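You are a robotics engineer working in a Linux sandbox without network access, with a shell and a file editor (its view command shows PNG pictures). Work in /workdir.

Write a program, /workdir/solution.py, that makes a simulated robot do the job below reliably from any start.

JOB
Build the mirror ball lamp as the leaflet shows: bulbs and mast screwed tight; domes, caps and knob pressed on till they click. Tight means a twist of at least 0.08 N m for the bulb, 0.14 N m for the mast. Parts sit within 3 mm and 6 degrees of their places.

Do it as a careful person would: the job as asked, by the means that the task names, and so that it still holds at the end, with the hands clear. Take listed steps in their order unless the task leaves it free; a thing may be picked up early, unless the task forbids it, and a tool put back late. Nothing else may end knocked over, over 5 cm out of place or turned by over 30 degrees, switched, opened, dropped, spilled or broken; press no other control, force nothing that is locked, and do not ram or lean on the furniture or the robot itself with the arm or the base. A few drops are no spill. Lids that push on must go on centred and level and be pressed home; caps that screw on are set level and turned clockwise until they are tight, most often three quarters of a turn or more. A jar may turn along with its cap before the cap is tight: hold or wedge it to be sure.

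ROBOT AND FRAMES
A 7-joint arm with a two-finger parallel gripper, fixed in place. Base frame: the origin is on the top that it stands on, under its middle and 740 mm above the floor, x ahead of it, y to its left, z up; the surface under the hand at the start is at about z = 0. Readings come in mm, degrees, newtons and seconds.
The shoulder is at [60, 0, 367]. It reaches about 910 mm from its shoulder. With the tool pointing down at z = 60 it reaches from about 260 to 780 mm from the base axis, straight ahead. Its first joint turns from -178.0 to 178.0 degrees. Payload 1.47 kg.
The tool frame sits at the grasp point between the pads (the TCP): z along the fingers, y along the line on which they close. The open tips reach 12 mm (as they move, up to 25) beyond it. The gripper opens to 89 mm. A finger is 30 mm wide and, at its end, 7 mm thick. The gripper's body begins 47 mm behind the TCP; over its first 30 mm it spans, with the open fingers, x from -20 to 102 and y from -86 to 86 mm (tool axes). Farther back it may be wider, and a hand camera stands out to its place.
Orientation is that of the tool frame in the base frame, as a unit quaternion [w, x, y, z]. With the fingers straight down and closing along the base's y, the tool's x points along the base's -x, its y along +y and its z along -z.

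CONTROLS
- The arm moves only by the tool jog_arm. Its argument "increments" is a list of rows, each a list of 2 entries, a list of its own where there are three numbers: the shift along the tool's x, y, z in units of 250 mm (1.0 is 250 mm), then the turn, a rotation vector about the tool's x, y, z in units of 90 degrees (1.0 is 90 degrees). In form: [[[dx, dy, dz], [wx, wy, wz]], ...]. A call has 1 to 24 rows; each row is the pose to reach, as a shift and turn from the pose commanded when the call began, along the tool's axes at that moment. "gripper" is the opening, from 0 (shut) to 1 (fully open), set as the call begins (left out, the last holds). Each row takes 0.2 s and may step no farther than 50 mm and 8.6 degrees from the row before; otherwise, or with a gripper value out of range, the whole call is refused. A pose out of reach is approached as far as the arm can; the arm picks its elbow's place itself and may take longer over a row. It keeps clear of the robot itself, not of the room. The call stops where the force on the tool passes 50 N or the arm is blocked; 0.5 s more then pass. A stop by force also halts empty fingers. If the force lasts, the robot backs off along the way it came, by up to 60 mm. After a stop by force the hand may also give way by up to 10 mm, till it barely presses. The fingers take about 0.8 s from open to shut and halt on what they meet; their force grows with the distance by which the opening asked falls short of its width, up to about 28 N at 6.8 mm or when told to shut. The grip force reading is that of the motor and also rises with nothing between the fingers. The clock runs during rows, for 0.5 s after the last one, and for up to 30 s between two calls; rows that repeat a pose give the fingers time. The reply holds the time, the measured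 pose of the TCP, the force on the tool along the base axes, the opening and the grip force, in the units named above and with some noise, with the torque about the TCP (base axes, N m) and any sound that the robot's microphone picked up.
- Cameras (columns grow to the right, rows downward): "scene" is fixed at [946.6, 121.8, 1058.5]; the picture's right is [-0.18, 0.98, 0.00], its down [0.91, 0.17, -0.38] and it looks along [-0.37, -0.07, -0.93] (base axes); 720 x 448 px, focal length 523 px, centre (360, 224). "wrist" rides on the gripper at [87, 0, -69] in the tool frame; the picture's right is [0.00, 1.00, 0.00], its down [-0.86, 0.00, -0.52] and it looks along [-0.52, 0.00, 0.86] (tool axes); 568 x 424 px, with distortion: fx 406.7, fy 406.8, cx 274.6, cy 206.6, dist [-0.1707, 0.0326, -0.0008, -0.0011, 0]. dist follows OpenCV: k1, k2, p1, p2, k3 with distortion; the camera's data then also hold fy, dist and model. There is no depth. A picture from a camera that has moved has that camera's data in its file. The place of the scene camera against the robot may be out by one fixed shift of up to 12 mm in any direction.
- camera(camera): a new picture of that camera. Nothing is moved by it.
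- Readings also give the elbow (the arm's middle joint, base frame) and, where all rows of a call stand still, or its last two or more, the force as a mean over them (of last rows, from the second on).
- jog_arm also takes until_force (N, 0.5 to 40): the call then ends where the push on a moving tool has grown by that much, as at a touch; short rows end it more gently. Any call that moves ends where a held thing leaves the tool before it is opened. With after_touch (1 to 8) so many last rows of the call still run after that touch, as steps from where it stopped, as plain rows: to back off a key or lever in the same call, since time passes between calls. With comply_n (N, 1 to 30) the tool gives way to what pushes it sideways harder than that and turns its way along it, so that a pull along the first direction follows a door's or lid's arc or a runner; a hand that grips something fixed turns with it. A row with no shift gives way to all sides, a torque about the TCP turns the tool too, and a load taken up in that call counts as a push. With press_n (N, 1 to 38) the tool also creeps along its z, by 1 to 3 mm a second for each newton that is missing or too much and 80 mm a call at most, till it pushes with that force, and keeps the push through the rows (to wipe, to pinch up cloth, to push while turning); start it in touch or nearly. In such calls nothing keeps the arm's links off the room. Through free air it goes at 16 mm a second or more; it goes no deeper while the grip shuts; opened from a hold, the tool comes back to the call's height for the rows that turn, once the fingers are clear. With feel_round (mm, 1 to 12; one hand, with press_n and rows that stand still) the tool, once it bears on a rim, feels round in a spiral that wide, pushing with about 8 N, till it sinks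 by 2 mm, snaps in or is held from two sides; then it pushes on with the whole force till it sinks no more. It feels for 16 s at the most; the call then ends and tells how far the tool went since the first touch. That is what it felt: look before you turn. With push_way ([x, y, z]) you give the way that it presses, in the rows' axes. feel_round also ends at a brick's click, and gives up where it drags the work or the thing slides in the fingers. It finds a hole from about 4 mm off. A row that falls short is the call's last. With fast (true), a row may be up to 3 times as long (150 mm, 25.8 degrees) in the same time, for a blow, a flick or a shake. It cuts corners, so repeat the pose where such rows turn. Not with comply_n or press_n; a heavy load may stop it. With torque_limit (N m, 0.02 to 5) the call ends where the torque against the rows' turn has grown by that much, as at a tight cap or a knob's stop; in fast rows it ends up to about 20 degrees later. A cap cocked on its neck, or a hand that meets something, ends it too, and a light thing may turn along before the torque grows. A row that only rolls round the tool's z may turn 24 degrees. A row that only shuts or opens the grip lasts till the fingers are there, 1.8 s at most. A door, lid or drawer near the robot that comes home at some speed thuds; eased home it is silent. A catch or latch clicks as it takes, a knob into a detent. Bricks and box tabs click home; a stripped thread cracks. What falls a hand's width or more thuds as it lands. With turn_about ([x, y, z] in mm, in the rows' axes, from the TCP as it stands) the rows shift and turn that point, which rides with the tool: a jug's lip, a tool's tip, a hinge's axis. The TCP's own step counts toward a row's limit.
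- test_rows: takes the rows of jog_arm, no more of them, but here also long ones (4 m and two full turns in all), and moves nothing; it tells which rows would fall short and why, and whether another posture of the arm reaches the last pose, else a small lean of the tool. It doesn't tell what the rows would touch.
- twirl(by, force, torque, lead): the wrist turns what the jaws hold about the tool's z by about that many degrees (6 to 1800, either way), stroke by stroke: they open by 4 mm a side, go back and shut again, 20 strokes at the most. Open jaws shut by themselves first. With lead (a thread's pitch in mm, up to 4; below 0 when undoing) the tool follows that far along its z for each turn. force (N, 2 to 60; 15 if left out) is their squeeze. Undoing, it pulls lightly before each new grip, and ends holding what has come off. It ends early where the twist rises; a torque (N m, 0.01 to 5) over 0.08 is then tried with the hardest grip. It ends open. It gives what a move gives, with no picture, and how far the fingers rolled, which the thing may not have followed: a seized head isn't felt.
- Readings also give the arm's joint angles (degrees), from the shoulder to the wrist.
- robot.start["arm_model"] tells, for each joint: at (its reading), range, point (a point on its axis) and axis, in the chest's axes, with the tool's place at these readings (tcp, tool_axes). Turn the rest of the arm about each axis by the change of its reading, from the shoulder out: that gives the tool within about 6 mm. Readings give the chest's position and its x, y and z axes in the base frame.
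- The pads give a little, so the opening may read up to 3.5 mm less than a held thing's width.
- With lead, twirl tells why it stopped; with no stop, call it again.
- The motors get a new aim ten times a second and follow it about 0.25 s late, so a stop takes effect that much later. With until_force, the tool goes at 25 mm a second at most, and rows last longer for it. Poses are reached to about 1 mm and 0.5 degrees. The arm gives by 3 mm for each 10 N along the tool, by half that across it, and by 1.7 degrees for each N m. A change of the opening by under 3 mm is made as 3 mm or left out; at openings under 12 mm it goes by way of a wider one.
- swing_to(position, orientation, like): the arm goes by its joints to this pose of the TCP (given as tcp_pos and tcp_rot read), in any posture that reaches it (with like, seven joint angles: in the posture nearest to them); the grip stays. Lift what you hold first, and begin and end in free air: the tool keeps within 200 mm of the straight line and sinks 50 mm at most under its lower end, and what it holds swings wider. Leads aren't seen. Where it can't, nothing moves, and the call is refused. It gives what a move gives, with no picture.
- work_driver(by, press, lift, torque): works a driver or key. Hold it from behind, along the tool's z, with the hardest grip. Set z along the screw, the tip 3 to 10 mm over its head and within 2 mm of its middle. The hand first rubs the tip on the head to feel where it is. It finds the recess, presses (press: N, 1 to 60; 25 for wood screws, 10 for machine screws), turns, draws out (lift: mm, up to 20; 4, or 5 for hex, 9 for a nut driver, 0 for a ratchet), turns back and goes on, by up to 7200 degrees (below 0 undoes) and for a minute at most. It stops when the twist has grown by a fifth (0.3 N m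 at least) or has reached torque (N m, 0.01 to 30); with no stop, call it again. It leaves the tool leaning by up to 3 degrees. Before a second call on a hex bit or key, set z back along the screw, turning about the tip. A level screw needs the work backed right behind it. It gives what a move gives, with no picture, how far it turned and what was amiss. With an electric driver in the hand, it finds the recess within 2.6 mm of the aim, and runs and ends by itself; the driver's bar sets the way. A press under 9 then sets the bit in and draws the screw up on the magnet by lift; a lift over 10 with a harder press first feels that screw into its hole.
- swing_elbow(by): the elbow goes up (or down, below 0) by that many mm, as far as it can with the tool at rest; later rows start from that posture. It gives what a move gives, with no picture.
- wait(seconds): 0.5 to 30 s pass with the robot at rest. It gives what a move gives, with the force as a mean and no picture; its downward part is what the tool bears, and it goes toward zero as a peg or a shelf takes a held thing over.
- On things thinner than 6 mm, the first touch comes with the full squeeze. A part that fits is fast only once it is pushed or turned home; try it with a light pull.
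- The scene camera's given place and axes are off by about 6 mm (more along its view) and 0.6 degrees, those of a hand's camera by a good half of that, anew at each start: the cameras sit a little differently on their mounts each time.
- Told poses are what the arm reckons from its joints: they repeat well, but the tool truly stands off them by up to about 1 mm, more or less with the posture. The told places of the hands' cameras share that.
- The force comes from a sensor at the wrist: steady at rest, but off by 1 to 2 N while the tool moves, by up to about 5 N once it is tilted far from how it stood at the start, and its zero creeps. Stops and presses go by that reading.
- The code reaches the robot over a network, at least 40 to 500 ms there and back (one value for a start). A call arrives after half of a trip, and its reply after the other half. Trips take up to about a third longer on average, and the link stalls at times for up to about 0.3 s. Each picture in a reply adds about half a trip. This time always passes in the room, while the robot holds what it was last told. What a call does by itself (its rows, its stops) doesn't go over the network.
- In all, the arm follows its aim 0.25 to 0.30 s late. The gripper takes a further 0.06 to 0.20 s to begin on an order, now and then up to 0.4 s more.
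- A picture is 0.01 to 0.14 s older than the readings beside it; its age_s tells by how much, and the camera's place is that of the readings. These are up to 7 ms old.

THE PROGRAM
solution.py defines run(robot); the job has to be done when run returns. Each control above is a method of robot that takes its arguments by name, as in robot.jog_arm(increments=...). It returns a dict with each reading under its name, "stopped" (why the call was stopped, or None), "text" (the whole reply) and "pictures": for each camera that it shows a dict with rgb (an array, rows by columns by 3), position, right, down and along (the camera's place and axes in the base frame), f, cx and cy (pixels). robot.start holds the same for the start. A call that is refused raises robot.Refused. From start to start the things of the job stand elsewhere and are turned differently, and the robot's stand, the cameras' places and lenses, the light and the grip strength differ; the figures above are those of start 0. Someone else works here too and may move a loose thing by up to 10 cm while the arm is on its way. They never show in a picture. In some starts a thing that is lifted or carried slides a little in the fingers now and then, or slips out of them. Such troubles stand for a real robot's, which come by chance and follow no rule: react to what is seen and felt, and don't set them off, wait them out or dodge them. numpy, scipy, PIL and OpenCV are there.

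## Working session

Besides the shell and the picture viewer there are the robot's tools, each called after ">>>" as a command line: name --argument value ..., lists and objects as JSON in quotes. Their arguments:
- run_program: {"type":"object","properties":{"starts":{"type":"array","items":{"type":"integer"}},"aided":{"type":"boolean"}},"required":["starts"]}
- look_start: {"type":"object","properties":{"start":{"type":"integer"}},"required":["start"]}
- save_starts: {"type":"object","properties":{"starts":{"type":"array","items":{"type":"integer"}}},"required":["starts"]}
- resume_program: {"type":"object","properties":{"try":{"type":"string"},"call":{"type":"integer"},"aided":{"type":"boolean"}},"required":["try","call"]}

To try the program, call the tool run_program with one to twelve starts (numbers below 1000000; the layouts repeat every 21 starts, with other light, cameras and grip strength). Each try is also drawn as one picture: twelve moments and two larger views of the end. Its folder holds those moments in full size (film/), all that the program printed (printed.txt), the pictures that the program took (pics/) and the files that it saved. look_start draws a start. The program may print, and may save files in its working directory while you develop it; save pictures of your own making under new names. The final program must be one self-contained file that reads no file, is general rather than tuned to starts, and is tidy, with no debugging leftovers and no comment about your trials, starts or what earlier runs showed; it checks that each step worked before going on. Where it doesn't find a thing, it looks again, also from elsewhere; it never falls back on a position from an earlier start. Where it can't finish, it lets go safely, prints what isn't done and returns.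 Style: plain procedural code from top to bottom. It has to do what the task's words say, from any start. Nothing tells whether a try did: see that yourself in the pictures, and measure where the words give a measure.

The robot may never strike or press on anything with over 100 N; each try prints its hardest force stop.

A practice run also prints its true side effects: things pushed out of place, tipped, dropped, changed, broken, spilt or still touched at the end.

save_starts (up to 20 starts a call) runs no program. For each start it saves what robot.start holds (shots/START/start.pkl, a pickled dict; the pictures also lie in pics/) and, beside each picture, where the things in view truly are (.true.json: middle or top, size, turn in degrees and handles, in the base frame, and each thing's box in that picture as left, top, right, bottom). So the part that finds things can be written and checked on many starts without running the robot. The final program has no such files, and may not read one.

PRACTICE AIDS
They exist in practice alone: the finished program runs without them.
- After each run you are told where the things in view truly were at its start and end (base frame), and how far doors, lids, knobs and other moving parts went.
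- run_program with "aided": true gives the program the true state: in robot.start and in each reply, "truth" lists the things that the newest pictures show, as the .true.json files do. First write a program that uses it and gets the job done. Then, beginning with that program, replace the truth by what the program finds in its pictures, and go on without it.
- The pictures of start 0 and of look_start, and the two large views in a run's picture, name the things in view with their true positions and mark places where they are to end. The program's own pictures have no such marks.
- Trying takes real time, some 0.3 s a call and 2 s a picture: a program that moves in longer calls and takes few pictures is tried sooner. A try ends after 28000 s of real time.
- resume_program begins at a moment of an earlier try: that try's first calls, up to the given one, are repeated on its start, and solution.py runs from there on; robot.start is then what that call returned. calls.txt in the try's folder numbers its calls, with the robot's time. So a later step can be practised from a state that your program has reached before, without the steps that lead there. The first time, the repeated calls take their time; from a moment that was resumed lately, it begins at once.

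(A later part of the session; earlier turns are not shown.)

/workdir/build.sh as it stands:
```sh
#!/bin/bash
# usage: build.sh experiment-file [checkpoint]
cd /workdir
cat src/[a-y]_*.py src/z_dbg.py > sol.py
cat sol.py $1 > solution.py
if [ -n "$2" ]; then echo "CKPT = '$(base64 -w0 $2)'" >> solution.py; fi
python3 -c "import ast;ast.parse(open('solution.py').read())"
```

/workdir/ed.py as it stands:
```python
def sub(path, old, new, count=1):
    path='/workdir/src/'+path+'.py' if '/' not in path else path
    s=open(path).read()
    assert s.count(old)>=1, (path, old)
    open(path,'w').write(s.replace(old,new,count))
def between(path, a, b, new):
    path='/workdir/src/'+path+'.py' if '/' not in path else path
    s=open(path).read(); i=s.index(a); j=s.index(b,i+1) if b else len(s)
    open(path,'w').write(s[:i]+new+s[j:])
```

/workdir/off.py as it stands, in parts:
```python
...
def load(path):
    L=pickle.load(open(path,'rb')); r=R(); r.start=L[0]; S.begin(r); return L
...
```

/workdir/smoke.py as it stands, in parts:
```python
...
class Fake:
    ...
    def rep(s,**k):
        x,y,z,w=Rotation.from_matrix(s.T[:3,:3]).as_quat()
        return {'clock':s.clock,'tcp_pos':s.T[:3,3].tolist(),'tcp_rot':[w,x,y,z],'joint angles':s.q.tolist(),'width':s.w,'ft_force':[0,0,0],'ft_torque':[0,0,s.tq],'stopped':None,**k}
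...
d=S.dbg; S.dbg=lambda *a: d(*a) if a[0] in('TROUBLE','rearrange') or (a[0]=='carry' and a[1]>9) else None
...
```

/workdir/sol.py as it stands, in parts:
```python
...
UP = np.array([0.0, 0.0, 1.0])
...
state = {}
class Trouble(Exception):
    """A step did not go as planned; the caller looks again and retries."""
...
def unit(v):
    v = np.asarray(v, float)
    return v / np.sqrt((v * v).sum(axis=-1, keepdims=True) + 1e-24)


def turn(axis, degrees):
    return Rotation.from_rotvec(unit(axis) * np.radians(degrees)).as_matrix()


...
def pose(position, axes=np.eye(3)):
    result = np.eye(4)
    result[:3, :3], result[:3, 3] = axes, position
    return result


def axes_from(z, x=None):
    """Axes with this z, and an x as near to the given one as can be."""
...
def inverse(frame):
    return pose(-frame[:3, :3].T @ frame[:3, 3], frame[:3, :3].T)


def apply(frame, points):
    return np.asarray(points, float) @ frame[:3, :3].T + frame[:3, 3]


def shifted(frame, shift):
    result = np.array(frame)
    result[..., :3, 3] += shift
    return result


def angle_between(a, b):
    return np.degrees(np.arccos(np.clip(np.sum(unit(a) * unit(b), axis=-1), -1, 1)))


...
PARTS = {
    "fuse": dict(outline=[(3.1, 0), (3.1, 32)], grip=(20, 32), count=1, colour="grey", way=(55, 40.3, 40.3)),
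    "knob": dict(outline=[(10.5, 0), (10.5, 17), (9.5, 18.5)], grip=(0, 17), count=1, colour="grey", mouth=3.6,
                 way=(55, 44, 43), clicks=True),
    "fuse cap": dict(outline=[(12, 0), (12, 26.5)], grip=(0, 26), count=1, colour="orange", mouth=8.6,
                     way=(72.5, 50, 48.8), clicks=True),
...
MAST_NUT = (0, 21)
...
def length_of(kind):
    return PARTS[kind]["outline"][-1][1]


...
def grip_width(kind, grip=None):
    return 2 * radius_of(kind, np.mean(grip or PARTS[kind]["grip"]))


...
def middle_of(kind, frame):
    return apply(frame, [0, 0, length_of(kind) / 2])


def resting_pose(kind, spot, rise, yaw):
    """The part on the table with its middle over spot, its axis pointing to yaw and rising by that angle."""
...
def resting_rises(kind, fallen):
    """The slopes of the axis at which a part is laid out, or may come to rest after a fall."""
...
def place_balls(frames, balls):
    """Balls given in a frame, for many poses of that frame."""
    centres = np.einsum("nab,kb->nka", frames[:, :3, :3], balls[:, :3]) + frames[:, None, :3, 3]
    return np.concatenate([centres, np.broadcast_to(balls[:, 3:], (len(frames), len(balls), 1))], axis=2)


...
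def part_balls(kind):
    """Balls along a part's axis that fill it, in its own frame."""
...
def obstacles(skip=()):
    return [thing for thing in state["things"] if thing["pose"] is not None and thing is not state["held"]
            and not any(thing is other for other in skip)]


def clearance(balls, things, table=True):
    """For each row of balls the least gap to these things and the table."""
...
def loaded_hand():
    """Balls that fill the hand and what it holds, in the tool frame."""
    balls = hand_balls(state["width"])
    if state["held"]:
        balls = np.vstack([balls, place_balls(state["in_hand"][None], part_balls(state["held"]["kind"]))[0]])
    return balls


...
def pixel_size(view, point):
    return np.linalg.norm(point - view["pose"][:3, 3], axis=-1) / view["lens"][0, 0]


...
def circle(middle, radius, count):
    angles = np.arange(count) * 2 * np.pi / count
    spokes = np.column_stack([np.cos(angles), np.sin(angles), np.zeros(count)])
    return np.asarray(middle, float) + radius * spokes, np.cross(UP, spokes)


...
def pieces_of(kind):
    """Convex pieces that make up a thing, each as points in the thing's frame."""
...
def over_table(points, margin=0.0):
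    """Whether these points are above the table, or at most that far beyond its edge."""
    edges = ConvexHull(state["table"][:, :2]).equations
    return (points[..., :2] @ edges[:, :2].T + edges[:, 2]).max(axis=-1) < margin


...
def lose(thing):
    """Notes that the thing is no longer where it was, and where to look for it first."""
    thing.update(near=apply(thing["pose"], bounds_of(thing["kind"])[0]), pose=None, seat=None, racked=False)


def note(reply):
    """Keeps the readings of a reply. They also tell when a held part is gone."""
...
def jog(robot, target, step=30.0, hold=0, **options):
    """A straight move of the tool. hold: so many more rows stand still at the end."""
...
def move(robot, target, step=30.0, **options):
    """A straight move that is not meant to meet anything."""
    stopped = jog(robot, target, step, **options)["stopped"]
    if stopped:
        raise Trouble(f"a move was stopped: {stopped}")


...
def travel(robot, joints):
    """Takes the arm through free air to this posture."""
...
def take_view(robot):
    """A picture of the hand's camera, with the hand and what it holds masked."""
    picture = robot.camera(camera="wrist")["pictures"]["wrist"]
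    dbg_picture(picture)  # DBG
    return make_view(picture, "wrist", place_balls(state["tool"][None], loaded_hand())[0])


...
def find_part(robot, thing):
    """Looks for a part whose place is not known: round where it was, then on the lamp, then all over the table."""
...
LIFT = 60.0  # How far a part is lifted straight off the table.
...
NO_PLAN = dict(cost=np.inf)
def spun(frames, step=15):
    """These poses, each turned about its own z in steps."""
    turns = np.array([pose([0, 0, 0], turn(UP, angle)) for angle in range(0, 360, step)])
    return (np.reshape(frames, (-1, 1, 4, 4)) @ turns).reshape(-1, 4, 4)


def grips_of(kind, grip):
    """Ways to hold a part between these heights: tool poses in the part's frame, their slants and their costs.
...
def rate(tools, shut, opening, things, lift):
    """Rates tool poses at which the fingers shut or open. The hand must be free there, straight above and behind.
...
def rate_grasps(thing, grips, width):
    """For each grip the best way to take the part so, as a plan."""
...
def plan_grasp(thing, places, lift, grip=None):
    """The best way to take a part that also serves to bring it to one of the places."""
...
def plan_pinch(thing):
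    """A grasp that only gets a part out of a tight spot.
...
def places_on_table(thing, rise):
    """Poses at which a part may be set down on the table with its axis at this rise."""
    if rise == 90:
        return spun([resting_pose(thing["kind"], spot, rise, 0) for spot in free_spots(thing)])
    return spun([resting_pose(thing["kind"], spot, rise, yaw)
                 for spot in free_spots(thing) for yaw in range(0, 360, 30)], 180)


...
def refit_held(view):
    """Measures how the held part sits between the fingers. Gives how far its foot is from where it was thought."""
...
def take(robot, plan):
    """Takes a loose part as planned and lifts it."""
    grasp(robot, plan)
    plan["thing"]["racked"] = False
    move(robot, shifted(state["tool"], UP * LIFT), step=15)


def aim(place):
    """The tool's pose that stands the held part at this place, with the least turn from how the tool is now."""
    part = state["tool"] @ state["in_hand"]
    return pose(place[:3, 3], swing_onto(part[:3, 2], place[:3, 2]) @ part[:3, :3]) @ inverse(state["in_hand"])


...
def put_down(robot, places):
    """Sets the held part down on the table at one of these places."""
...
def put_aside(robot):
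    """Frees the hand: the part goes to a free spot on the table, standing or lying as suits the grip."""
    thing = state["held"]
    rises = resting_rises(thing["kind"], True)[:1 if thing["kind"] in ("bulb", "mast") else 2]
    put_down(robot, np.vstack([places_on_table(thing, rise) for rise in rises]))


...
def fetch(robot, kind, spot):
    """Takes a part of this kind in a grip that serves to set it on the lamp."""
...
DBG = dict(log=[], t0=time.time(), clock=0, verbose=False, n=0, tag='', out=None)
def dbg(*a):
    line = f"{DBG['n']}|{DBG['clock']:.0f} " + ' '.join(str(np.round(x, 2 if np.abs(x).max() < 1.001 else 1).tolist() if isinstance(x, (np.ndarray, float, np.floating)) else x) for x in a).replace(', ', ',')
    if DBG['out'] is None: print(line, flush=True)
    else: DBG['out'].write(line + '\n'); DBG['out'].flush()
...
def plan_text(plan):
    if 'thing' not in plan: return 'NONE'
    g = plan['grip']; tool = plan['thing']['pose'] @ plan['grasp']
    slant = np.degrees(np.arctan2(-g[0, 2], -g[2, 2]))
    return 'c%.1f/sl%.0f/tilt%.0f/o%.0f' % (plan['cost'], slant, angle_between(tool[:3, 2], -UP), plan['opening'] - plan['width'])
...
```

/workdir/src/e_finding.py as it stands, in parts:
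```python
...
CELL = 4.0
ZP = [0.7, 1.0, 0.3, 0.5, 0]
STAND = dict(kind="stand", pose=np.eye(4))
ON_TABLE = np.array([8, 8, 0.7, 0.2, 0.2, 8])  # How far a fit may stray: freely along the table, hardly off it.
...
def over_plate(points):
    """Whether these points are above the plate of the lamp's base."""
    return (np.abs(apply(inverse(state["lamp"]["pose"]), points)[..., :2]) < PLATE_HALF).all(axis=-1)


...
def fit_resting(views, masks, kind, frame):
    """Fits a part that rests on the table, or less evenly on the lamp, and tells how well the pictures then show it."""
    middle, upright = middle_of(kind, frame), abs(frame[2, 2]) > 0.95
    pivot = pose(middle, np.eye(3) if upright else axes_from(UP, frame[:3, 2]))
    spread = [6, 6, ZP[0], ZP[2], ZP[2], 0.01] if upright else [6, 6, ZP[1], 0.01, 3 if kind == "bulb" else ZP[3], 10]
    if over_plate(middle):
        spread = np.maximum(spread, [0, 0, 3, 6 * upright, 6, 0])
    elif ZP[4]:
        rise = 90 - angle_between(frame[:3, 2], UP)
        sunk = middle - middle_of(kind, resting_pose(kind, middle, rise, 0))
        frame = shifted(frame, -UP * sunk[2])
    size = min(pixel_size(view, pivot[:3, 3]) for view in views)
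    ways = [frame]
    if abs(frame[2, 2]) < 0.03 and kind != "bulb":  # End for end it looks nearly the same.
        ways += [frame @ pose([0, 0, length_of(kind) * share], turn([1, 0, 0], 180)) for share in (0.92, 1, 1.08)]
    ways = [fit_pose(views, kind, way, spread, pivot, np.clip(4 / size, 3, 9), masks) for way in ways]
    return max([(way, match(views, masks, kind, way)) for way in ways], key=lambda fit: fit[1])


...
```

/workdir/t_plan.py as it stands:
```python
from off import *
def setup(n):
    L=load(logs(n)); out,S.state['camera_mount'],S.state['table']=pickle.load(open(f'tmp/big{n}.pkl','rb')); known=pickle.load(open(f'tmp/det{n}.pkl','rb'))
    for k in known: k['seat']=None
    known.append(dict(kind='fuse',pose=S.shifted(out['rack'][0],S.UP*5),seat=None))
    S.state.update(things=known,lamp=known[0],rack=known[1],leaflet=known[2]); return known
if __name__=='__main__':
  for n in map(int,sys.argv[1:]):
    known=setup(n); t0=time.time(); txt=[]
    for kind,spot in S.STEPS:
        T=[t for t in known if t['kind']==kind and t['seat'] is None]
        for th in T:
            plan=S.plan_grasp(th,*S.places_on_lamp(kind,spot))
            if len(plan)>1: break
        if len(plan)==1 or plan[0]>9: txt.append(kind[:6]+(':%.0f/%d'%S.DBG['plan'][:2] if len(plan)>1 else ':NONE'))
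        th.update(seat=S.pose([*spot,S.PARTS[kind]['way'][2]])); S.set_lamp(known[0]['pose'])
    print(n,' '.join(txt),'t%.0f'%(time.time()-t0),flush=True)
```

```bash
cd /workdir; cat src/j_building.py src/z_dbg.py
```

```text
# ---------------------------------------------------------------- setting parts on the lamp

EASY = 12.0  # A part whose best grasp costs more than this is first moved to a better place.
SCREWED = ("bulb", "mast")
MAST_TWIST = 0.26  # N m, well over what counts as tight.


def loose(kind=None):
    return [thing for thing in state["things"]
            if thing["kind"] in PARTS and thing["seat"] is None and kind in (None, thing["kind"])]


def cheapest(plans):
    """The first plan that is plainly good, or else the best of them all."""
    best = NO_PLAN
    for plan in plans:
        best = min(best, plan, key=lambda candidate: candidate["cost"])
        if best["cost"] < 8:
            break
    return best


def rearrange(robot, things, limit):
    """Moves one of these parts to a free spot, standing it up if that helps. Tells whether there was a way."""
    standing = [thing for thing in things if "mouth" in PARTS[thing["kind"]]]
    plan = cheapest(plan_grasp(thing, places_on_table(thing, 90), LIFT) for thing in standing)
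    if plan["cost"] > EASY:
        plan = min(plan, cheapest(plan_pinch(thing) for thing in things), key=lambda candidate: candidate["cost"])
    dbg('rearrange', plan_text(plan), 'places' in plan or DBG.get('pinch'))  # DBG
    if plan["cost"] >= limit:
        return False
    take(robot, plan)
    put_down(robot, plan["places"]) if "places" in plan else put_aside(robot)
    return True


def fetch(robot, kind, spot):
    """Takes a part of this kind in a grip that serves to set it on the lamp."""
    for moves in range(5):
        if all(thing["pose"] is None for thing in loose(kind)):
            find_part(robot, loose(kind)[0])
        things = [thing for thing in loose(kind) if thing["pose"] is not None]
        plan = cheapest(plan_grasp(thing, *places_on_lamp(kind, spot)) for thing in things)
        dbg('=====', kind, plan_text(plan))  # DBG
        if plan["cost"] < EASY + 6 * moves or not rearrange(robot, things, plan["cost"] - 2):
            if plan is not NO_PLAN:
                return take(robot, plan)
            body = place_balls(things[0]["pose"][None], part_balls(kind))
            neighbours = [thing for thing in loose() if thing["pose"] is not None and thing is not things[0]
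                          and not thing["racked"] and clearance(body, [thing], table=False)[0] < 45]
            if not rearrange(robot, neighbours, np.inf):
                break
    lose(things[0])
    raise Trouble(f"there is no way to take the {kind}")


def foot_height():
    return apply(inverse(state["lamp"]["pose"]), state["held"]["pose"][:3, 3])[2]


def press(robot, force, **options):
    """Pushes straight down with this force."""
    way = (-UP @ state["tool"][:3, :3]).tolist()
    return note(robot.jog_arm(increments=[[[0, 0, 0], [0, 0, 0]]] * 8, press_n=force, push_way=way, **options))


def holds_fast(robot, unloaded):
    """Tries the held part with a light pull. Tells whether the lamp holds it."""
    ease(robot, unloaded, 1)
    height = foot_height()
    for _ in range(10):
        if foot_height() > height + 3 or (state["force"] - unloaded)[2] < -3:
            break
        jog(robot, shifted(state["tool"], UP * 0.8), hold=1)
    fast = (state["force"] - unloaded)[2] < -3
    dbg('pull', foot_height() - height, state["force"] - unloaded, 'fast', fast)  # DBG
    ease(robot, unloaded)
    return fast


def lower(robot, unloaded):
    """Lowers the held part onto its place, feeling for the way where it meets a rim. Tells whether it went on."""
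    meets, low, end = PARTS[state["held"]["kind"]]["way"]
    bottom, felt = low - 6 * (low < end + 10), False
    for _ in range(8):
        height = foot_height()
        stopped = jog(robot, shifted(state["tool"], UP * (bottom - height)), step=2 if meets < low + 30 else 4,
                      until_force=6)["stopped"]
        ease(robot, unloaded, 2 * bool(stopped))
        dbg('down', foot(), state["force"] - unloaded)  # DBG
        if not stopped or foot_height() < low + 2:
            break
        if foot_height() > height - 1:
            if felt:
                break
            if foot_height() < low + 7 and holds_fast(robot, unloaded):
                return True
            felt = press(robot, 8, feel_round=4)
            ease(robot, unloaded, 2)
            dbg('felt', foot(), state["force"] - unloaded)  # DBG
    return foot_height() < low + min(meets - low, 12) / 2


def click(robot, unloaded):
    """Presses the held part on, harder and harder, till a light pull shows that it is fast."""
    for force in (15, 24, 33):
        press(robot, force)
        dbg('press', force, foot(), state["force"] - unloaded)  # DBG
        if holds_fast(robot, unloaded):
            return True
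    return False


def leave_on_lamp(robot, spot, height):
    """Lets the held part go, and notes it as sitting at this height."""
    thing = state["held"]
    let_go(robot)
    thing["seat"] = pose([*spot, height])
    set_lamp(state["lamp"]["pose"])


def hover(robot, spot):
    """Brings the held part close over its place, with the lamp and the part's seat in the fingers freshly measured."""
    kind, looked = state["held"]["kind"], False
    for _ in range(5):
        carry(robot, *places_on_lamp(kind, spot))
        DBG['tag'] = 'hover ' + kind  # DBG
        view = take_view(robot)
        seen = refit_lamp(view)
        if seen is False or seen is None and not looked:
            find_lamp(robot)
            looked = True
        elif refit_held(view) < 6:
            return settle(robot, aim(state["lamp"]["pose"] @ pose([*spot, PARTS[kind]["way"][0] + 7])))
    raise Trouble(f"the {kind} can't be brought over its place")


def set_on(robot, spot):
    """Carries the held part to the lamp, sets it on its place and lets it go."""
    kind = state["held"]["kind"]
    meets, low, end = PARTS[kind]["way"]
    for _ in range(3):
        hover(robot, spot)
        unloaded = rest(robot)[0]
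        if lower(robot, unloaded) and (not PARTS[kind].get("clicks") or click(robot, unloaded)):
            break
        lifted = shifted(state["tool"], UP * (meets + 30 - foot_height()))
        if jog(robot, lifted, step=2 if meets < low + 30 else 4, until_force=6)["stopped"] and holds_fast(robot, unloaded):
            break
    else:
        raise Trouble(f"the {kind} does not go on")
    leave_on_lamp(robot, spot, low if kind in SCREWED else end)


def press_again(robot, thing):
    """Takes a part that sits on its place and presses it till it is fast."""
    plan = plan_grasp(thing, spun(thing["pose"]), LIFT)
    if plan is NO_PLAN:
        raise Trouble(f"there is no way to press the {thing['kind']} on")
    fast = click(robot, grasp(robot, plan)[0])
    leave_on_lamp(robot, thing["seat"][:2, 3], thing["seat"][2, 3])
    if not fast:
        raise Trouble(f"the {thing['kind']} does not click")


def twirl_from_above(robot, thing, height, **options):
    """Takes a loosely set part from above, with the finger tips at this height of it, and screws it in."""
    width = 2 * radius_of(thing["kind"], height + 3)
    grasps = spun(pose([0, 0, height + tip_depth(width)], turn([0, 1, 0], 180)))
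    joints, costs = rate(thing["pose"] @ grasps, width, width + 14, obstacles([thing]), 40)
    if not np.isfinite(costs.min()):
        raise Trouble(f"there is no way to turn the {thing['kind']}")
    best = (costs + np.abs(joints[:, 2] - state["joints"]).max(axis=1) / 400).argmin()
    set_opening(robot, width + 14)
    approach(robot, thing, joints[best, 2])
    try:
        reach_in(robot, thing["pose"] @ grasps[best])
        top = state["tool"][2, 3]  # DBG
        reply = note(robot.twirl(**options))
        dbg('twirled', top - state["tool"][2, 3])  # DBG
    finally:
        draw_back(robot)
    thing["seat"][2, 3] = PARTS[thing["kind"]]["way"][2]
    set_lamp(state["lamp"]["pose"])
    return reply


def screw_bulb(robot, bulb):
    reply = twirl_from_above(robot, bulb, 28.5, by=1800, force=15, torque=0.2, lead=3)
    if "torque asked for" not in str(reply["stopped"]):
        raise Trouble("the bulb did not become tight")


def tighten_nut(robot, mast):
    """One stroke on the mast's nut, in small steps that feel the twist. Tells whether it became tight."""
    plan = plan_grasp(mast, spun(mast["pose"]), LIFT, MAST_NUT)
    dbg('nut', plan_text(plan))  # DBG
    if plan is NO_PLAN:
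        raise Trouble("there is no way to take the mast's nut")
    force, torque = grasp(robot, plan)
    twist, axis = 0.0, mast["pose"][:3, 3]
    for _ in range(14):
        ahead = pose(axis, turn(UP, -8)) @ pose(-axis) @ state["tool"]
        if twist > MAST_TWIST or clearance(place_balls(ahead[None], hand_balls(plan["width"] + 11)), obstacles())[0] < 2:
            break
        row = [[0, 0, 0], (-UP @ state["tool"][:3, :3] * 3 / 90).tolist()]
        note(robot.jog_arm(increments=[row] * 3, turn_about=apply(inverse(state["tool"]), axis).tolist()))
        twist = (state["torque"] - torque + np.cross((state["tool"][:3, 3] - axis) / 1000, state["force"] - force))[2]
        dbg('twist', twist, state["force"] - force)  # DBG
    leave_on_lamp(robot, STUD, mast["seat"][2, 3])
    return twist > MAST_TWIST


def screw_mast(robot, mast):
    """Runs the mast down by its rod, then tightens it by its nut."""
    twirl_from_above(robot, mast, 135, by=1440, force=15, lead=1)
    if not any(tighten_nut(robot, mast) for _ in range(3)):
        raise Trouble("the mast did not become tight")


def recover(robot, thing, spot):
    """Looks for a part that was lost: first on its place, if it was lost near there."""
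    kind = thing["kind"]
    if np.linalg.norm((thing["near"] - apply(state["lamp"]["pose"], [*spot, 0]))[:2]) < 40 and not seated(kind, spot):
        for height in PARTS[kind]["way"][2:0:-1][:1 + (kind in SCREWED)]:
            if seen_seated(robot, kind, pose([*spot, height])):
                thing["seat"] = pose([*spot, height])
                return set_lamp(state["lamp"]["pose"])
    find_part(robot, thing)


def do_step(robot, kind, spot):
    """One step of the leaflet. After a trouble it frees the hand, looks again and goes on from where things are."""
    state["shunned"] = []
    dbg_checkpoint(f'before {state.get("done", 0)} {kind}')  # DBG
    for _ in range(10):
        try:
            if state["held"]:
                put_aside(robot)
            for thing in loose(kind):
                if thing["pose"] is None and thing["near"] is not None:
                    recover(robot, thing, spot)
            if not seated(kind, spot):
                fetch(robot, kind, spot)
                set_on(robot, spot)
            elif PARTS[kind].get("clicks"):
                press_again(robot, seated(kind, spot))
            if kind in SCREWED:
                (screw_bulb if kind == "bulb" else screw_mast)(robot, seated(kind, spot))
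            check_seated(robot, seated(kind, spot))
            return True
        except (Trouble, robot.Refused) as trouble:
            print(f"{kind}: {trouble}")
            dbg('TROUBLE', trouble)  # DBG
            dbg_checkpoint('trouble')  # DBG
    return False


def stand_clear(robot):
    """Sets down what is still in the hand, straight below if there is no other way, and takes the hand away."""
    try:
        if state["held"]:
            put_aside(robot)
    except (Trouble, robot.Refused) as trouble:
        print(trouble)
    try:
        if state["held"]:
            jog(robot, shifted(state["tool"], -UP * state["tool"][2, 3]), step=5, until_force=5)
            let_go(robot)
        if state["lamp"]["pose"] is not None:
            look_at(robot, apply(state["lamp"]["pose"], UP * 100), 400)
    except (Trouble, robot.Refused) as trouble:
        print(trouble)


def run(robot):
    robot = Counting(robot)  # DBG
    begin(robot) if not dbg_restore(robot) else note(robot.start)  # DBG:    begin(robot)
    done = state.get("done", 0)  # DBG:    done = 0
    try:
        explore(robot) if 'CKPT' not in globals() else None  # DBG:        explore(robot)
        while done < len(STEPS) and do_step(robot, *STEPS[done]):
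            done += 1
            state["done"] = done  # DBG
    except (Trouble, robot.Refused) as trouble:
        print(trouble)
    dbg_checkpoint('end')  # DBG
    stand_clear(robot)
    print("Not done: " + ", ".join(kind for kind, _ in STEPS[done:]) if STEPS[done:] else "The lamp is built.")


import pickle, time, os, base64
DBG = dict(log=[], t0=time.time(), clock=0, verbose=False, n=0, tag='', out=None)
def dbg(*a):
    line = f"{DBG['n']}|{DBG['clock']:.0f} " + ' '.join(str(np.round(x, 2 if np.abs(x).max() < 1.001 else 1).tolist() if isinstance(x, (np.ndarray, float, np.floating)) else x) for x in a).replace(', ', ',')
    if DBG['out'] is None: print(line, flush=True)
    else: DBG['out'].write(line + '\n'); DBG['out'].flush()
def dbg_reply(reply):
    DBG['clock'] = reply['clock']
    extra = {k: (v.split(';')[0].replace('the force on the tool changed by as much as was asked', 'touch').replace('stopped in ', '') if k == 'stopped' else v) for k, v in reply.items() if k not in ('text', 'clock', 'tcp_pos', 'tcp_rot', 'ft_force', 'ft_torque', 'width', 'grasp_force', 'joint angles', 'elbow', "joints allow a turn about the tool's z of", 'chest position', 'chest axes', 'truth', 'pictures', 'arm_model', 'mean force', 'stops so far') and v is not None and not k.startswith('stopped in')}
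    if extra or DBG['verbose']:
        dbg('   .', 'z', reply['tcp_pos'][2], 'F', reply['ft_force'], 'T', reply['ft_torque'], 'w', reply['width'], extra or '')
def dbg_picture(picture):
    if DBG['out'] is None: return
    e = dict(pic={k: v for k, v in picture.items() if k != 'rgb'}, png=cv2.imencode('.png', picture['rgb'])[1], tool=state['tool'], width=state['width'], joints=state['joints'], tag=DBG['tag'], n=DBG['n'], state=dbg_state(), truth=DBG.get('truth'))
    with open('views.pkl', 'ab') as f: pickle.dump(e, f)
def dbg_state():
    return dict(state)
def dbg_checkpoint(name):
    if DBG['out'] is None: return
    dbg('checkpoint', name)
    pickle.dump((DBG['n'], dbg_state()), open(f"ckpt_{DBG['n']}.pkl", 'wb'))
class Counting:
    def __init__(self, robot):
        self.robot, self.start, self.Refused = robot, robot.start, robot.Refused
        DBG['out'] = open('dbg.txt', 'w')
    def __getattr__(self, name):
        def call(**k):
            DBG['n'] += 1
            r = getattr(self.robot, name)(**k)
            if 'truth' in r: DBG['truth'] = r['truth']
            DBG['text'] = r.get('text')
            return r
        return call
def dbg_restore(robot):
    if 'CKPT' not in globals(): return False
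    DBG['n'], saved = pickle.loads(base64.b64decode(CKPT))
    state.update(saved)
    if 'empty_view' not in state:
        state['empty_view'] = dict(lens=np.array([[406.7, 0, 274.6], [0, 406.8, 206.6], [0, 0, 1]]), dist=[-0.17, 0.03, 0, 0, 0], hidden=np.pad(np.zeros((250, 508), bool), ((30, 144), (30, 30)), constant_values=1))
    for t in state['things']: t.setdefault('match', 0.7)
    return True
def dbg_truth(spot, within=30):
    to_lamp = inverse(state['lamp']['pose'])
    dbg('truth', [(t['name'], np.round(apply(to_lamp, t['centre']), 1).tolist(), t['tilt'], t['foot_top_z']) for t in DBG.get('truth', []) if np.hypot(*apply(to_lamp, t['centre'])[:2] - spot) < within and t['name'] not in ('lamp base', 'reflector')])
def foot():
    return apply(inverse(state['lamp']['pose']), (state['tool'] @ state['in_hand'])[:3, 3])
def thing_of(kind, i=0):
    return [t for t in state['things'] if t['kind'] == kind and t['seat'] is None][i]
def plan_text(plan):
    if 'thing' not in plan: return 'NONE'
    g = plan['grip']; tool = plan['thing']['pose'] @ plan['grasp']
    slant = np.degrees(np.arctan2(-g[0, 2], -g[2, 2]))
    return 'c%.1f/sl%.0f/tilt%.0f/o%.0f' % (plan['cost'], slant, angle_between(tool[:3, 2], -UP), plan['opening'] - plan['width'])
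def dbg_error(kind, frame):
    name = {'knob': 'speed knob', 'top cap': 'tip cap', 'ball': 'mirror ball'}.get(kind, kind)
    extra = length_of(kind) / 2
    c = [(np.array(t['centre']) - apply(frame, UP * extra), t['tilt']) for t in DBG.get('truth', []) if t['name'] == name]
    if not c: return '-'
    d, tilt = min(c, key=lambda a: np.linalg.norm(a[0]))
    return f"{np.round(d, 1).tolist()} tilt {tilt}/{angle_between(frame[:3, 2], UP):.0f}"
```

```bash
cd /workdir; cat > tmp/e1.py <<'EOF'
from ed import *
sub('src/e_finding.py', 'ZP = [0.7, 1.0, 0.3, 0.5, 0]\n', '')
between('src/e_finding.py', '    pivot = pose(middle, np.eye(3) if upright', '    size = min(pixel_size(view, pivot', '''    pivot = pose(middle, np.eye(3) if upright else axes_from(UP, frame[:3, 2]))
    spread = [6, 6, 0.2, 0.3, 0.3, 0.01] if upright else [6, 6, 0.2, 0.01, 3 if kind == "bulb" else 0.3, 10]
    if over_plate(middle):
        spread = np.maximum(spread, [0, 0, 3, 6 * upright, 6, 0])
    else:
        resting = resting_pose(kind, middle, 90 - angle_between(frame[:3, 2], UP), 0)
        frame = shifted(frame, UP * (resting - frame)[2, 3])
''')
EOF
cat ed.py; python3 tmp/e1.py 2>&1 || PYTHONPATH=. python3 tmp/e1.py; sed -n '/^def fit_resting/,/^def match/p' src/e_finding.py; cat fake.py | head -70; cat smoke.py; ls runs | tail -14
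```

```text
def sub(path, old, new, count=1):
    path='/workdir/src/'+path+'.py' if '/' not in path else path
    s=open(path).read()
    assert s.count(old)>=1, (path, old)
    open(path,'w').write(s.replace(old,new,count))
def between(path, a, b, new):
    path='/workdir/src/'+path+'.py' if '/' not in path else path
    s=open(path).read(); i=s.index(a); j=s.index(b,i+1) if b else len(s)
    open(path,'w').write(s[:i]+new+s[j:])
def fit_resting(views, masks, kind, frame):
    """Fits a part that rests on the table, or less evenly on the lamp, and tells how well the pictures then show it."""
    middle, upright = middle_of(kind, frame), abs(frame[2, 2]) > 0.95
    pivot = pose(middle, np.eye(3) if upright else axes_from(UP, frame[:3, 2]))
    spread = [6, 6, 0.2, 0.3, 0.3, 0.01] if upright else [6, 6, 0.2, 0.01, 3 if kind == "bulb" else 0.3, 10]
    if over_plate(middle):
        spread = np.maximum(spread, [0, 0, 3, 6 * upright, 6, 0])
    else:
        resting = resting_pose(kind, middle, 90 - angle_between(frame[:3, 2], UP), 0)
        frame = shifted(frame, UP * (resting - frame)[2, 3])
    size = min(pixel_size(view, pivot[:3, 3]) for view in views)
    ways = [frame]
    if abs(frame[2, 2]) < 0.03 and kind != "bulb":  # End for end it looks nearly the same.
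        ways += [frame @ pose([0, 0, length_of(kind) * share], turn([1, 0, 0], 180)) for share in (0.92, 1, 1.08)]
    ways = [fit_pose(views, kind, way, spread, pivot, np.clip(4 / size, 3, 9), masks) for way in ways]
    return max([(way, match(views, masks, kind, way)) for way in ways], key=lambda fit: fit[1])


def match(views, masks, kind, frame):
"""A kinematic stand-in for the robot, to catch plain errors before a real try."""
import pickle,numpy as np,importlib,sys,json
from scipy.spatial.transform import Rotation
class Fake:
    class Refused(Exception): pass
    def __init__(s,S,n):
        s.S=S; s.start=pickle.load(open(f'shots/{n}/start.pkl','rb')); s.start['truth']=json.load(open(f'shots/{n}/pics/000_scene.true.json'))['things']
        s.q=np.array(s.start['joint angles']); s.w=88.9; s.clock=0; s.swings=0
    def rep(s):
        T=s.S.tool_poses(s.q[None])[0]; x,y,z,w=Rotation.from_matrix(T[:3,:3]).as_quat()
        return {'stopped':None,'clock':s.clock,'tcp_pos':T[:3,3].tolist(),'tcp_rot':[w,x,y,z],'joint angles':s.q.tolist(),'width':s.w,'ft_force':[0,0,0],'ft_torque':[0,0,0],'grasp_force':0,'text':''}
    def jog_arm(s,increments,gripper=None,**k):
        S=s.S; T=S.tool_poses(s.q[None])[0]
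        for d,w in increments:
            s.q=S.solve_joints((T@S.pose(np.array(d)*250,S.turn_matrix(np.array(w)*90)))[None],s.q[None],settle=0)[0][0]
        if gripper is not None: s.w=gripper*89
        return s.rep()
    def swing_to(s,position,orientation,like):
        s.q=np.array(like); s.swings+=1; return s.rep()
    def camera(s,camera): return {'pictures':s.start['pictures'],'truth':s.start['truth']}
if __name__=='__main__':
    import solution,time,os
    for n in map(int,sys.argv[1:]):
        importlib.reload(solution); solution.dbg_save=lambda *a:None
        r=Fake(solution,n); t=time.time(); solution.run(r); print(n,'swings',r.swings,'t',round(time.time()-t,1))
"""Kinematics-only dry run of the building logic (no physics, pictures ignored)."""
from t_plan import *
from scipy.spatial.transform import Rotation
class Fake:
    class Refused(Exception): pass
    def __init__(s): s.q=np.array([0,-5,0,110,0,75,0.]); s.w=89.; s.clock=0; s.T=S.tool_poses(s.q[None])[0]; s.tq=0
    def rep(s,**k):
        x,y,z,w=Rotation.from_matrix(s.T[:3,:3]).as_quat()
        return {'clock':s.clock,'tcp_pos':s.T[:3,3].tolist(),'tcp_rot':[w,x,y,z],'joint angles':s.q.tolist(),'width':s.w,'ft_force':[0,0,0],'ft_torque':[0,0,s.tq],'stopped':None,**k}
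    def goto(s,T):
        q,ok=S.solve_joints(T[None],s.q[None],rounds=12,settle=0); s.q=q[0]; s.T=T
        if not ok[0]: print('   unreachable in jog',s.q.round())
    def jog_arm(s,increments,gripper=None,press_n=None,turn_about=None,**k):
        assert 1<=len(increments)<=24
        json.dumps([increments,gripper,k,turn_about]); T0=s.T
        if gripper is not None: s.w=max(gripper*89,WIDTH[0] if gripper==0 else 0); s.tq=0
        if turn_about: s.tq+=.1; return s.rep()
        d,r=increments[-1]; s.goto(T0@S.pose(np.array(d)*250,S.turn_matrix(np.array(r)*90))); s.clock+=.2*len(increments)+.6
        return s.rep(**(dict(heard='snap') if press_n else {}))
    def swing_to(s,position,orientation,like):
        s.clock+=np.abs(s.q-like).max()/40+.6; s.q=np.array(like); s.T=S.tool_poses(s.q[None])[0]; return s.rep()
    def wait(s,seconds): return s.rep()
    def twirl(s,**k): return s.rep(stopped='torque asked for')
WIDTH=[0]
grasp=S.grasp
def grasp2(robot,plan): WIDTH[0]=plan['width']; return grasp(robot,plan)
S.grasp=grasp2; hf=S.holds_fast; S.holds_fast=lambda r,u: hf(r,u) or True
S.take_view=lambda r:None; S.refit=S.refit_rack=lambda v,t:True; S.refit_lamp=lambda v:True; S.refit_held=lambda v:0; S.check_seated=lambda r,t:None
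d=S.dbg; S.dbg=lambda *a: d(*a) if a[0] in('TROUBLE','rearrange') or (a[0]=='carry' and a[1]>9) else None
travel=S.travel
def travel2(r,b):
    try: travel(r,b)
    except S.Trouble:
        pickle.dump((S.state['joints'],b,S.dbg_state()),open(f'tmp/route{n}.pkl','wb')); raise
S.travel=travel2
def fp(r,t): pickle.dump(S.dbg_state(),open(f'tmp/stuck{n}.pkl','wb')); raise SystemExit('stuck')
S.lose=lambda t: fp(0,t)
for n in map(int,sys.argv[1:]):
    known=setup(n); t0=time.time()
    for t in known: t.update(near=None,doubts=0,racked=t['kind']=='fuse')
    r=Fake(); S.note(r.rep()); print('layout',n,flush=True)
    for kind,spot in S.STEPS:
        if not S.do_step(r,kind,spot): print('FAILED',kind); break
    print('  t',round(time.time()-t0),'clock',round(r.clock),flush=True)
022_start34
022_start38
023_start42
023_start43
023_start44
023_start45
023_start46
023_start47
023_start48
023_start49
023_start50
023_start51
023_start52
023_start53
```

```bash
cd /workdir; git -C /workdir status >/dev/null 2>&1 || echo "no git"; mkdir -p bak; cp -r src bak/src_$(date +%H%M); cat > src/ib_raking.py <<'EOF'
# ---------------------------------------------------------------- making parts easier to take

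EASY = 12.0  # A part whose best grasp costs more than this is first moved to a better place.
WITHIN_REACH = 850.0  # The fingers get round a part that lies up to this far from the base's axis.


def loose(kind=None):
    return [thing for thing in state["things"]
            if thing["kind"] in PARTS and thing["seat"] is None and kind in (None, thing["kind"])]


def distance_out(thing):
    return np.linalg.norm(middle_of(thing["kind"], thing["pose"])[:2])


def cheapest(plans):
    """The first plan that is plainly good, or else the best of them all."""
    best = NO_PLAN
    for plan in plans:
        best = min(best, plan, key=lambda candidate: candidate["cost"])
        if best["cost"] < 8:
            break
    return best


def rearrange(robot, things, limit):
    """Moves one of these parts to a free spot, standing it up if that helps. Tells whether there was a way."""
    standing = [thing for thing in things if "mouth" in PARTS[thing["kind"]]]
    plan = cheapest(plan_grasp(thing, places_on_table(thing, 90), LIFT) for thing in standing)
    if plan["cost"] > EASY:
        plan = min(plan, cheapest(plan_pinch(thing) for thing in things), key=lambda candidate: candidate["cost"])
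    dbg('rearrange', plan_text(plan), 'places' in plan or DBG.get('pinch'))  # DBG
    if plan["cost"] >= limit:
        return False
    take(robot, plan)
    put_down(robot, plan["places"]) if "places" in plan else put_aside(robot)
    return True


def take_rake(robot, mast):
    """Takes the mast by its nut, with its rod pointing ahead of the fingers."""
    grips, slants, costs = grips_of("mast", MAST_NUT)
    ahead = np.isin(np.abs(slants), (130, 140, 150))
    for _ in range(3):
        if mast["pose"] is None:
            find_part(robot, mast)
        plans = rate_grasps(mast, grips[ahead], grip_width("mast", MAST_NUT))
        totals = costs[ahead] + [plan["cost"] for plan in plans]
        dbg('rake', plan_text(plans[totals.argmin()]), totals.min())  # DBG
        if np.isfinite(totals.min()):
            return take(robot, plans[totals.argmin()])
        plan = plan_pinch(mast)
        if plan is NO_PLAN:
            break
        take(robot, plan)
        places = places_on_table(mast, resting_rises("mast", False)[0])
        put_down(robot, places[angle_between(places[:, :3, 2], places[:, :3, 3]) < 100])
    raise Trouble("there is no way to take the mast as a rake")


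def sweeps(thing):
    """Poses of the mast with its rod low behind a part, and for each the way in which it sweeps the part nearer."""
    middle = middle_of(thing["kind"], thing["pose"]) * [1, 1, 0]
    body = place_balls(thing["pose"][None], part_balls(thing["kind"]))[0]
    places, ways = [], []
    for side, yaw, dip in itertools.product((-1, 1), range(12, 70, 6), (10, 18)):
        along = turn(UP, side * yaw) @ unit(middle)
        way, axis = side * np.cross(UP, along), unit(along - UP * np.tan(np.radians(dip)))
        tip = middle + along * 20 + UP * 6 - way * (((middle - body[:, :3]) @ way + body[:, 3]).max() + 12)
        places.append(pose(tip - axis * length_of("mast"), axes_from(axis)))
        ways.append(way)
    return spun(places, 10), np.repeat(ways, 36, axis=0)


def plan_sweep(thing):
    """The best stroke of the held mast: its first pose, its shift, where the part ends, and the posture above it."""
    places, ways = sweeps(thing)
    tools, middle = places @ inverse(state["in_hand"]), middle_of(thing["kind"], thing["pose"])
    joints, costs = rate(tools, state["width"], state["width"], obstacles(), LIFT)
    usable = np.flatnonzero(np.isfinite(costs))
    if not len(usable):
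        raise Trouble(f"the {thing['kind']} lies too far off")
    tools, ways, lengths = tools[usable], ways[usable], np.zeros(len(usable))
    for length in range(20, 200, 20):
        moved = np.concatenate([place_balls(shifted(tools, ways * length), loaded_hand()),
                                place_balls(shifted(np.tile(thing["pose"], (len(ways), 1, 1)), ways * length),
                                            part_balls(thing["kind"]))], axis=1)
        before = np.linalg.norm((middle + ways * (length - 40))[:, :2], axis=1)
        lengths[(lengths == length - 20) & (before > WITHIN_REACH - 30) & over_table(middle + ways * length, 10)
                & (clearance(moved, obstacles([thing]), table=False) > 4)] = length
    ends = middle + ways * (lengths[:, None] - 12)
    totals = costs[usable] + np.maximum(np.linalg.norm(ends[:, :2], axis=1), WITHIN_REACH - 30) / 4 + lengths / 40
    best = totals.argmin()
    dbg('sweep', len(usable), 'cost', costs[usable][best], 'yaw', angle_between(ways[best], middle * [1, 1, 0]) - 90, 'length', lengths[best], 'from', distance_out(thing), 'to', np.linalg.norm(ends[best, :2]), 'tilt', angle_between(tools[best, :3, 2], -UP), 'roll', tools[best, 2, 1], joints[usable[best], 0])  # DBG
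    return places[usable[best]], ways[best] * lengths[best], ends[best], joints[usable[best], 1]


def rake_in(robot, thing):
    """Sweeps a part that lies out of reach nearer with the rod of the mast."""
    take_rake(robot, loose("mast")[0])
    for _ in range(4):
        place, shift, end, above = plan_sweep(thing)
        travel(robot, above)
        DBG['tag'] = 'rake'  # DBG
        refit_held(take_view(robot))
        target = aim(place)
        try:
            move(robot, shifted(target, UP * 35), step=10)
            move(robot, target, step=5, until_force=8)
            move(robot, shifted(target, shift), step=8, until_force=8)
            DBG['tag'] = 'raked'; take_view(robot)  # DBG
        finally:
            lose(thing)
            thing["near"] = end
            jog(robot, shifted(state["tool"], UP * LIFT - unit(shift) * 8), step=10)
        find_part(robot, thing)
        if distance_out(thing) < WITHIN_REACH:
            break
    put_aside(robot)


def clear_round(robot, thing):
    """Moves one of the loose parts that crowd this one out of the way. Tells whether there was a way."""
    body = place_balls(thing["pose"][None], part_balls(thing["kind"]))
    return rearrange(robot, [other for other in loose() if other["pose"] is not None and other is not thing
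                             and not other["racked"] and clearance(body, [other], table=False)[0] < 45], np.inf)


EOF
cat > tmp/e2.py <<'EOF'
from ed import *
between('j_building', 'EASY = 12.0', 'SCREWED =', '')
between('j_building', 'def loose(', 'def fetch(', '')
between('j_building', '            body = place_balls(things[0]', '    lose(things[0])', '''            if distance_out(things[0]) > WITHIN_REACH and kind != "mast" and loose("mast"):
                rake_in(robot, things[0])
            elif not clear_round(robot, things[0]):
                break
''')
EOF
PYTHONPATH=. python3 tmp/e2.py; sed -i 's#src/\[a-y\]_\*.py#$(ls src/[a-y]*_*.py | LC_ALL=C sort)#' build.sh; ./build.sh empty.py; grep -n "^# -----" sol.py; grep -n "=====\|TROUBLE\|checkpoint\|rearrange" runs/023_start46/dbg.txt | head -20;  grep -n "=====\|TROUBLE\|checkpoint\|rearrange" runs/023_start49/dbg.txt | head -20
```

```text
no git
27:# ---------------------------------------------------------------- geometry
89:# ---------------------------------------------------------------- the kit
189:# ---------------------------------------------------------------- the arm's kinematics and shape
311:# ---------------------------------------------------------------- the room: how far things are from the robot
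409:# ---------------------------------------------------------------- pictures
513:# ---------------------------------------------------------------- what things look like
654:# ---------------------------------------------------------------- fitting a pose to the edges
766:# ---------------------------------------------------------------- finding things in pictures
940:# ---------------------------------------------------------------- moving
1106:# ---------------------------------------------------------------- looking
1352:# ---------------------------------------------------------------- choosing grasps and ways to set down
1559:# ---------------------------------------------------------------- taking, holding and setting down
1759:# ---------------------------------------------------------------- making parts easier to take
1887:# ---------------------------------------------------------------- setting parts on the lamp
13:32|47 checkpoint before 0 fuse
14:32|47 ===== fuse c3.2/sl-0/tilt0/o18
27:62|93 checkpoint before 1 knob
28:62|93 ===== knob c5.1/sl30/tilt30/o18
31:72|114 TROUBLE the fingers did not close on the knob
32:72|114 checkpoint trouble
34:76|121 ===== knob NONE
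35:76|121 rearrange NONE None
36:76|121 rearrange c5.6/sl40/tilt40/o18 True
43:93|188 ===== knob NONE
44:93|188 rearrange NONE None
45:93|188 rearrange NONE None
46:93|188 TROUBLE there is no way to take the knob
47:93|188 checkpoint trouble
49:98|228 ===== knob NONE
50:98|228 rearrange NONE None
51:98|228 rearrange NONE None
52:98|228 TROUBLE there is no way to take the knob
53:98|228 checkpoint trouble
55:102|264 ===== knob NONE
13:31|50 checkpoint before 0 fuse
14:31|50 ===== fuse c3.1/sl-0/tilt0/o18
27:58|93 checkpoint before 1 knob
28:58|93 ===== knob c3.4/sl10/tilt10/o18
49:104|169 checkpoint before 2 fuse cap
50:104|169 ===== fuse cap c5.4/sl40/tilt40/o18
53:115|200 TROUBLE the fingers did not close on the fuse cap
54:115|200 checkpoint trouble
56:119|206 ===== fuse cap NONE
57:119|206 rearrange NONE None
58:119|206 rearrange NONE None
59:119|206 TROUBLE there is no way to take the fuse cap
60:119|206 checkpoint trouble
62:123|242 ===== fuse cap NONE
63:123|242 rearrange NONE None
64:123|242 rearrange NONE None
65:123|242 TROUBLE there is no way to take the fuse cap
66:123|242 checkpoint trouble
68:127|278 ===== fuse cap NONE
69:127|278 rearrange NONE None
```

```bash
cd /workdir; cat t_plan.py | head -40; cat > t_rake.py <<'EOF'
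import sys
args=sys.argv[1:]; sys.argv=sys.argv[:1]
exec(open('smoke.py').read())
S.dbg=lambda *a: d(*a) if a[0] in('TROUBLE','rearrange','rake','sweep') else None
def lose(t): t.update(near=t['pose'][:3,3].copy(),pose=None)
S.lose=lose
def find(r,t): t['pose']=S.resting_pose(t['kind'],t['near'],90,0)
S.find_part=find
for a in args:
    run,n,kind,R=a.split('/')
    k,st=pickle.load(open(f'runs/{run}/ckpt_{n}.pkl','rb')); S.state.clear(); S.state.update(st); S.state['shunned']=[]
    for t in S.state['things']: t.setdefault('match',.7)
    t=S.loose(kind)[0]; p=t['pose'][:3,3] if t['pose'] is not None else t['near']
    p=p*[1,1,0]; p=p/np.linalg.norm(p)*float(R); t['pose']=S.resting_pose(kind,p,90,0)
    r=Fake(); S.note(r.rep()); t0=time.time(); print(a,p.round(),'table',S.over_table(p),'mast',S.loose('mast')[0]['pose'][:3,3].round(),S.loose('mast')[0]['pose'][:3,2].round(1))
    try: S.rake_in(r,t)
    except S.Trouble as e: print('T',e)
    print('   ->',S.distance_out(t) if t['pose'] is not None else None,round(time.time()-t0))
EOF
python3 t_rake.py 023_start46/72/knob/936 023_start46/72/knob/990 "023_start49/115/fuse cap/963" "023_start49/115/fuse cap/995"
```

```text
from off import *
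def setup(n):
    L=load(logs(n)); out,S.state['camera_mount'],S.state['table']=pickle.load(open(f'tmp/big{n}.pkl','rb')); known=pickle.load(open(f'tmp/det{n}.pkl','rb'))
    for k in known: k['seat']=None
    known.append(dict(kind='fuse',pose=S.shifted(out['rack'][0],S.UP*5),seat=None))
    S.state.update(things=known,lamp=known[0],rack=known[1],leaflet=known[2]); return known
if __name__=='__main__':
  for n in map(int,sys.argv[1:]):
    known=setup(n); t0=time.time(); txt=[]
    for kind,spot in S.STEPS:
        T=[t for t in known if t['kind']==kind and t['seat'] is None]
        for th in T:
            plan=S.plan_grasp(th,*S.places_on_lamp(kind,spot))
            if len(plan)>1: break
        if len(plan)==1 or plan[0]>9: txt.append(kind[:6]+(':%.0f/%d'%S.DBG['plan'][:2] if len(plan)>1 else ':NONE'))
        th.update(seat=S.pose([*spot,S.PARTS[kind]['way'][2]])); S.set_lamp(known[0]['pose'])
    print(n,' '.join(txt),'t%.0f'%(time.time()-t0),flush=True)
023_start46/72/knob/936 [924. 148.   0.] table True mast [629. 301.  15.] [-1.  -0.3 -0.1]
0|0 rake NONE inf
0|23 rake c2.4/sl130/tilt36/o18 3.0
0|38 sweep 239 cost 1.0 yaw 66.0 length 60.0 from 936.0 to 892.4 tilt 55.7 roll 0.82 [-15.1,92.4,42.3,43.4,6.5,3.4,-146.6]
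0|55 sweep 304 cost 0.45 yaw 42.0 length 140.0 from 892.4 to 812.3 tilt 28.0 roll -0.33 [25.7,64.5,-8.7,72.0,-6.6,17.6,71.1]
   -> 812.3034504199965 4
023_start46/72/knob/990 [978. 156.   0.] table False mast [629. 301.  15.] [-1.  -0.3 -0.1]
0|0 rake NONE inf
0|23 rake c2.4/sl130/tilt36/o18 3.0
0|38 sweep 102 cost 0.83 yaw 42.0 length 100.0 from 990.0 to 933.4 tilt 55.7 roll 0.82 [9.5,91.4,-16.3,41.4,4.7,-6.8,-69.6]
0|54 sweep 232 cost 0.4 yaw 54.0 length 20.0 from 933.4 to 927.0 tilt 40.8 roll 0.61 [-1.4,77.3,13.3,56.4,5.7,8.0,-95.9]
0|63 sweep 231 cost 0.45 yaw 60.0 length 20.0 from 927.0 to 920.0 tilt 40.8 roll 0.61 [-3.0,80.3,16.9,49.9,10.6,13.9,-108.8]
0|71 sweep 228 cost 0.37 yaw 54.0 length 20.0 from 920.0 to 913.6 tilt 33.9 roll 0.48 [-0.5,75.3,11.1,54.5,8.8,19.4,-90.9]
   -> 913.5704928410731 6
023_start49/115/fuse cap/963 [907. 324.   0.] table True mast [921. 102.  16.] [-1.   0.2 -0.1]
0|0 rake NONE inf
0|25 rake c2.5/sl130/tilt36/o18 3.1
0|42 sweep 158 cost 0.55 yaw 48.0 length 180.0 from 963.0 to 845.7 tilt 40.8 roll 0.61 [11.4,83.6,5.0,43.4,3.1,12.5,-80.7]
   -> 845.6566177296377 11
023_start49/115/fuse cap/995 [937. 335.   0.] table True mast [921. 102.  16.] [-1.   0.2 -0.1]
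0|0 rake NONE inf
0|25 rake c2.5/sl130/tilt36/o18 3.1
0|42 sweep 75 cost 0.96 yaw 36.0 length 180.0 from 995.0 to 906.5 tilt 48.2 roll 0.73 [21.8,88.1,-17.6,40.7,-6.5,6.0,-46.9]
0|59 sweep 193 cost 0.48 yaw 66.0 length 120.0 from 906.5 to 809.0 tilt 40.8 roll 0.61 [11.1,80.9,19.1,48.1,14.2,17.9,-118.5]
   -> 809.0296382089509 12
```

```bash
cd /workdir; cat > t_map2.py <<'EOF'
import sys,pickle,numpy as np,cv2
import sol as S
ims=[]
for a in sys.argv[1:]:
    run,n=a.split('/')
    k,st=pickle.load(open(f'runs/{run}/ckpt_{n}.pkl','rb')); S.state.clear(); S.state.update(st)
    im=np.full((640,520,3),255,np.uint8)
    px=lambda p:np.rint(np.c_[(p[:,0]+200)*.42,(760-p[:,1])*.42]).astype(np.int32)
    cv2.fillConvexPoly(im,cv2.convexHull(px(st['table'])),(200,220,235))
    for R in (850,900): cv2.polylines(im,[px(S.circle((0,0,0),R,200)[0])],True,(150,150,150))
    for t in st['things']+[S.STAND]:
        if t['pose'] is None: continue
        for pc in S.pieces_of(t['kind']): cv2.polylines(im,[cv2.convexHull(px(S.apply(t['pose'],pc)))],True,(0,0,0))
        if t['kind'] in('knob','fuse cap','top cap','collar'): cv2.putText(im,t['kind'],tuple(int(v) for v in px(t['pose'][None,:3,3])[0]),0,.4,(0,0,255))
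    ims.append(im)
cv2.imwrite('tmp/o.png',np.hstack(ims))
EOF
python3 t_map2.py 023_start46/93 023_start49/119
```

```text
(no output)
```

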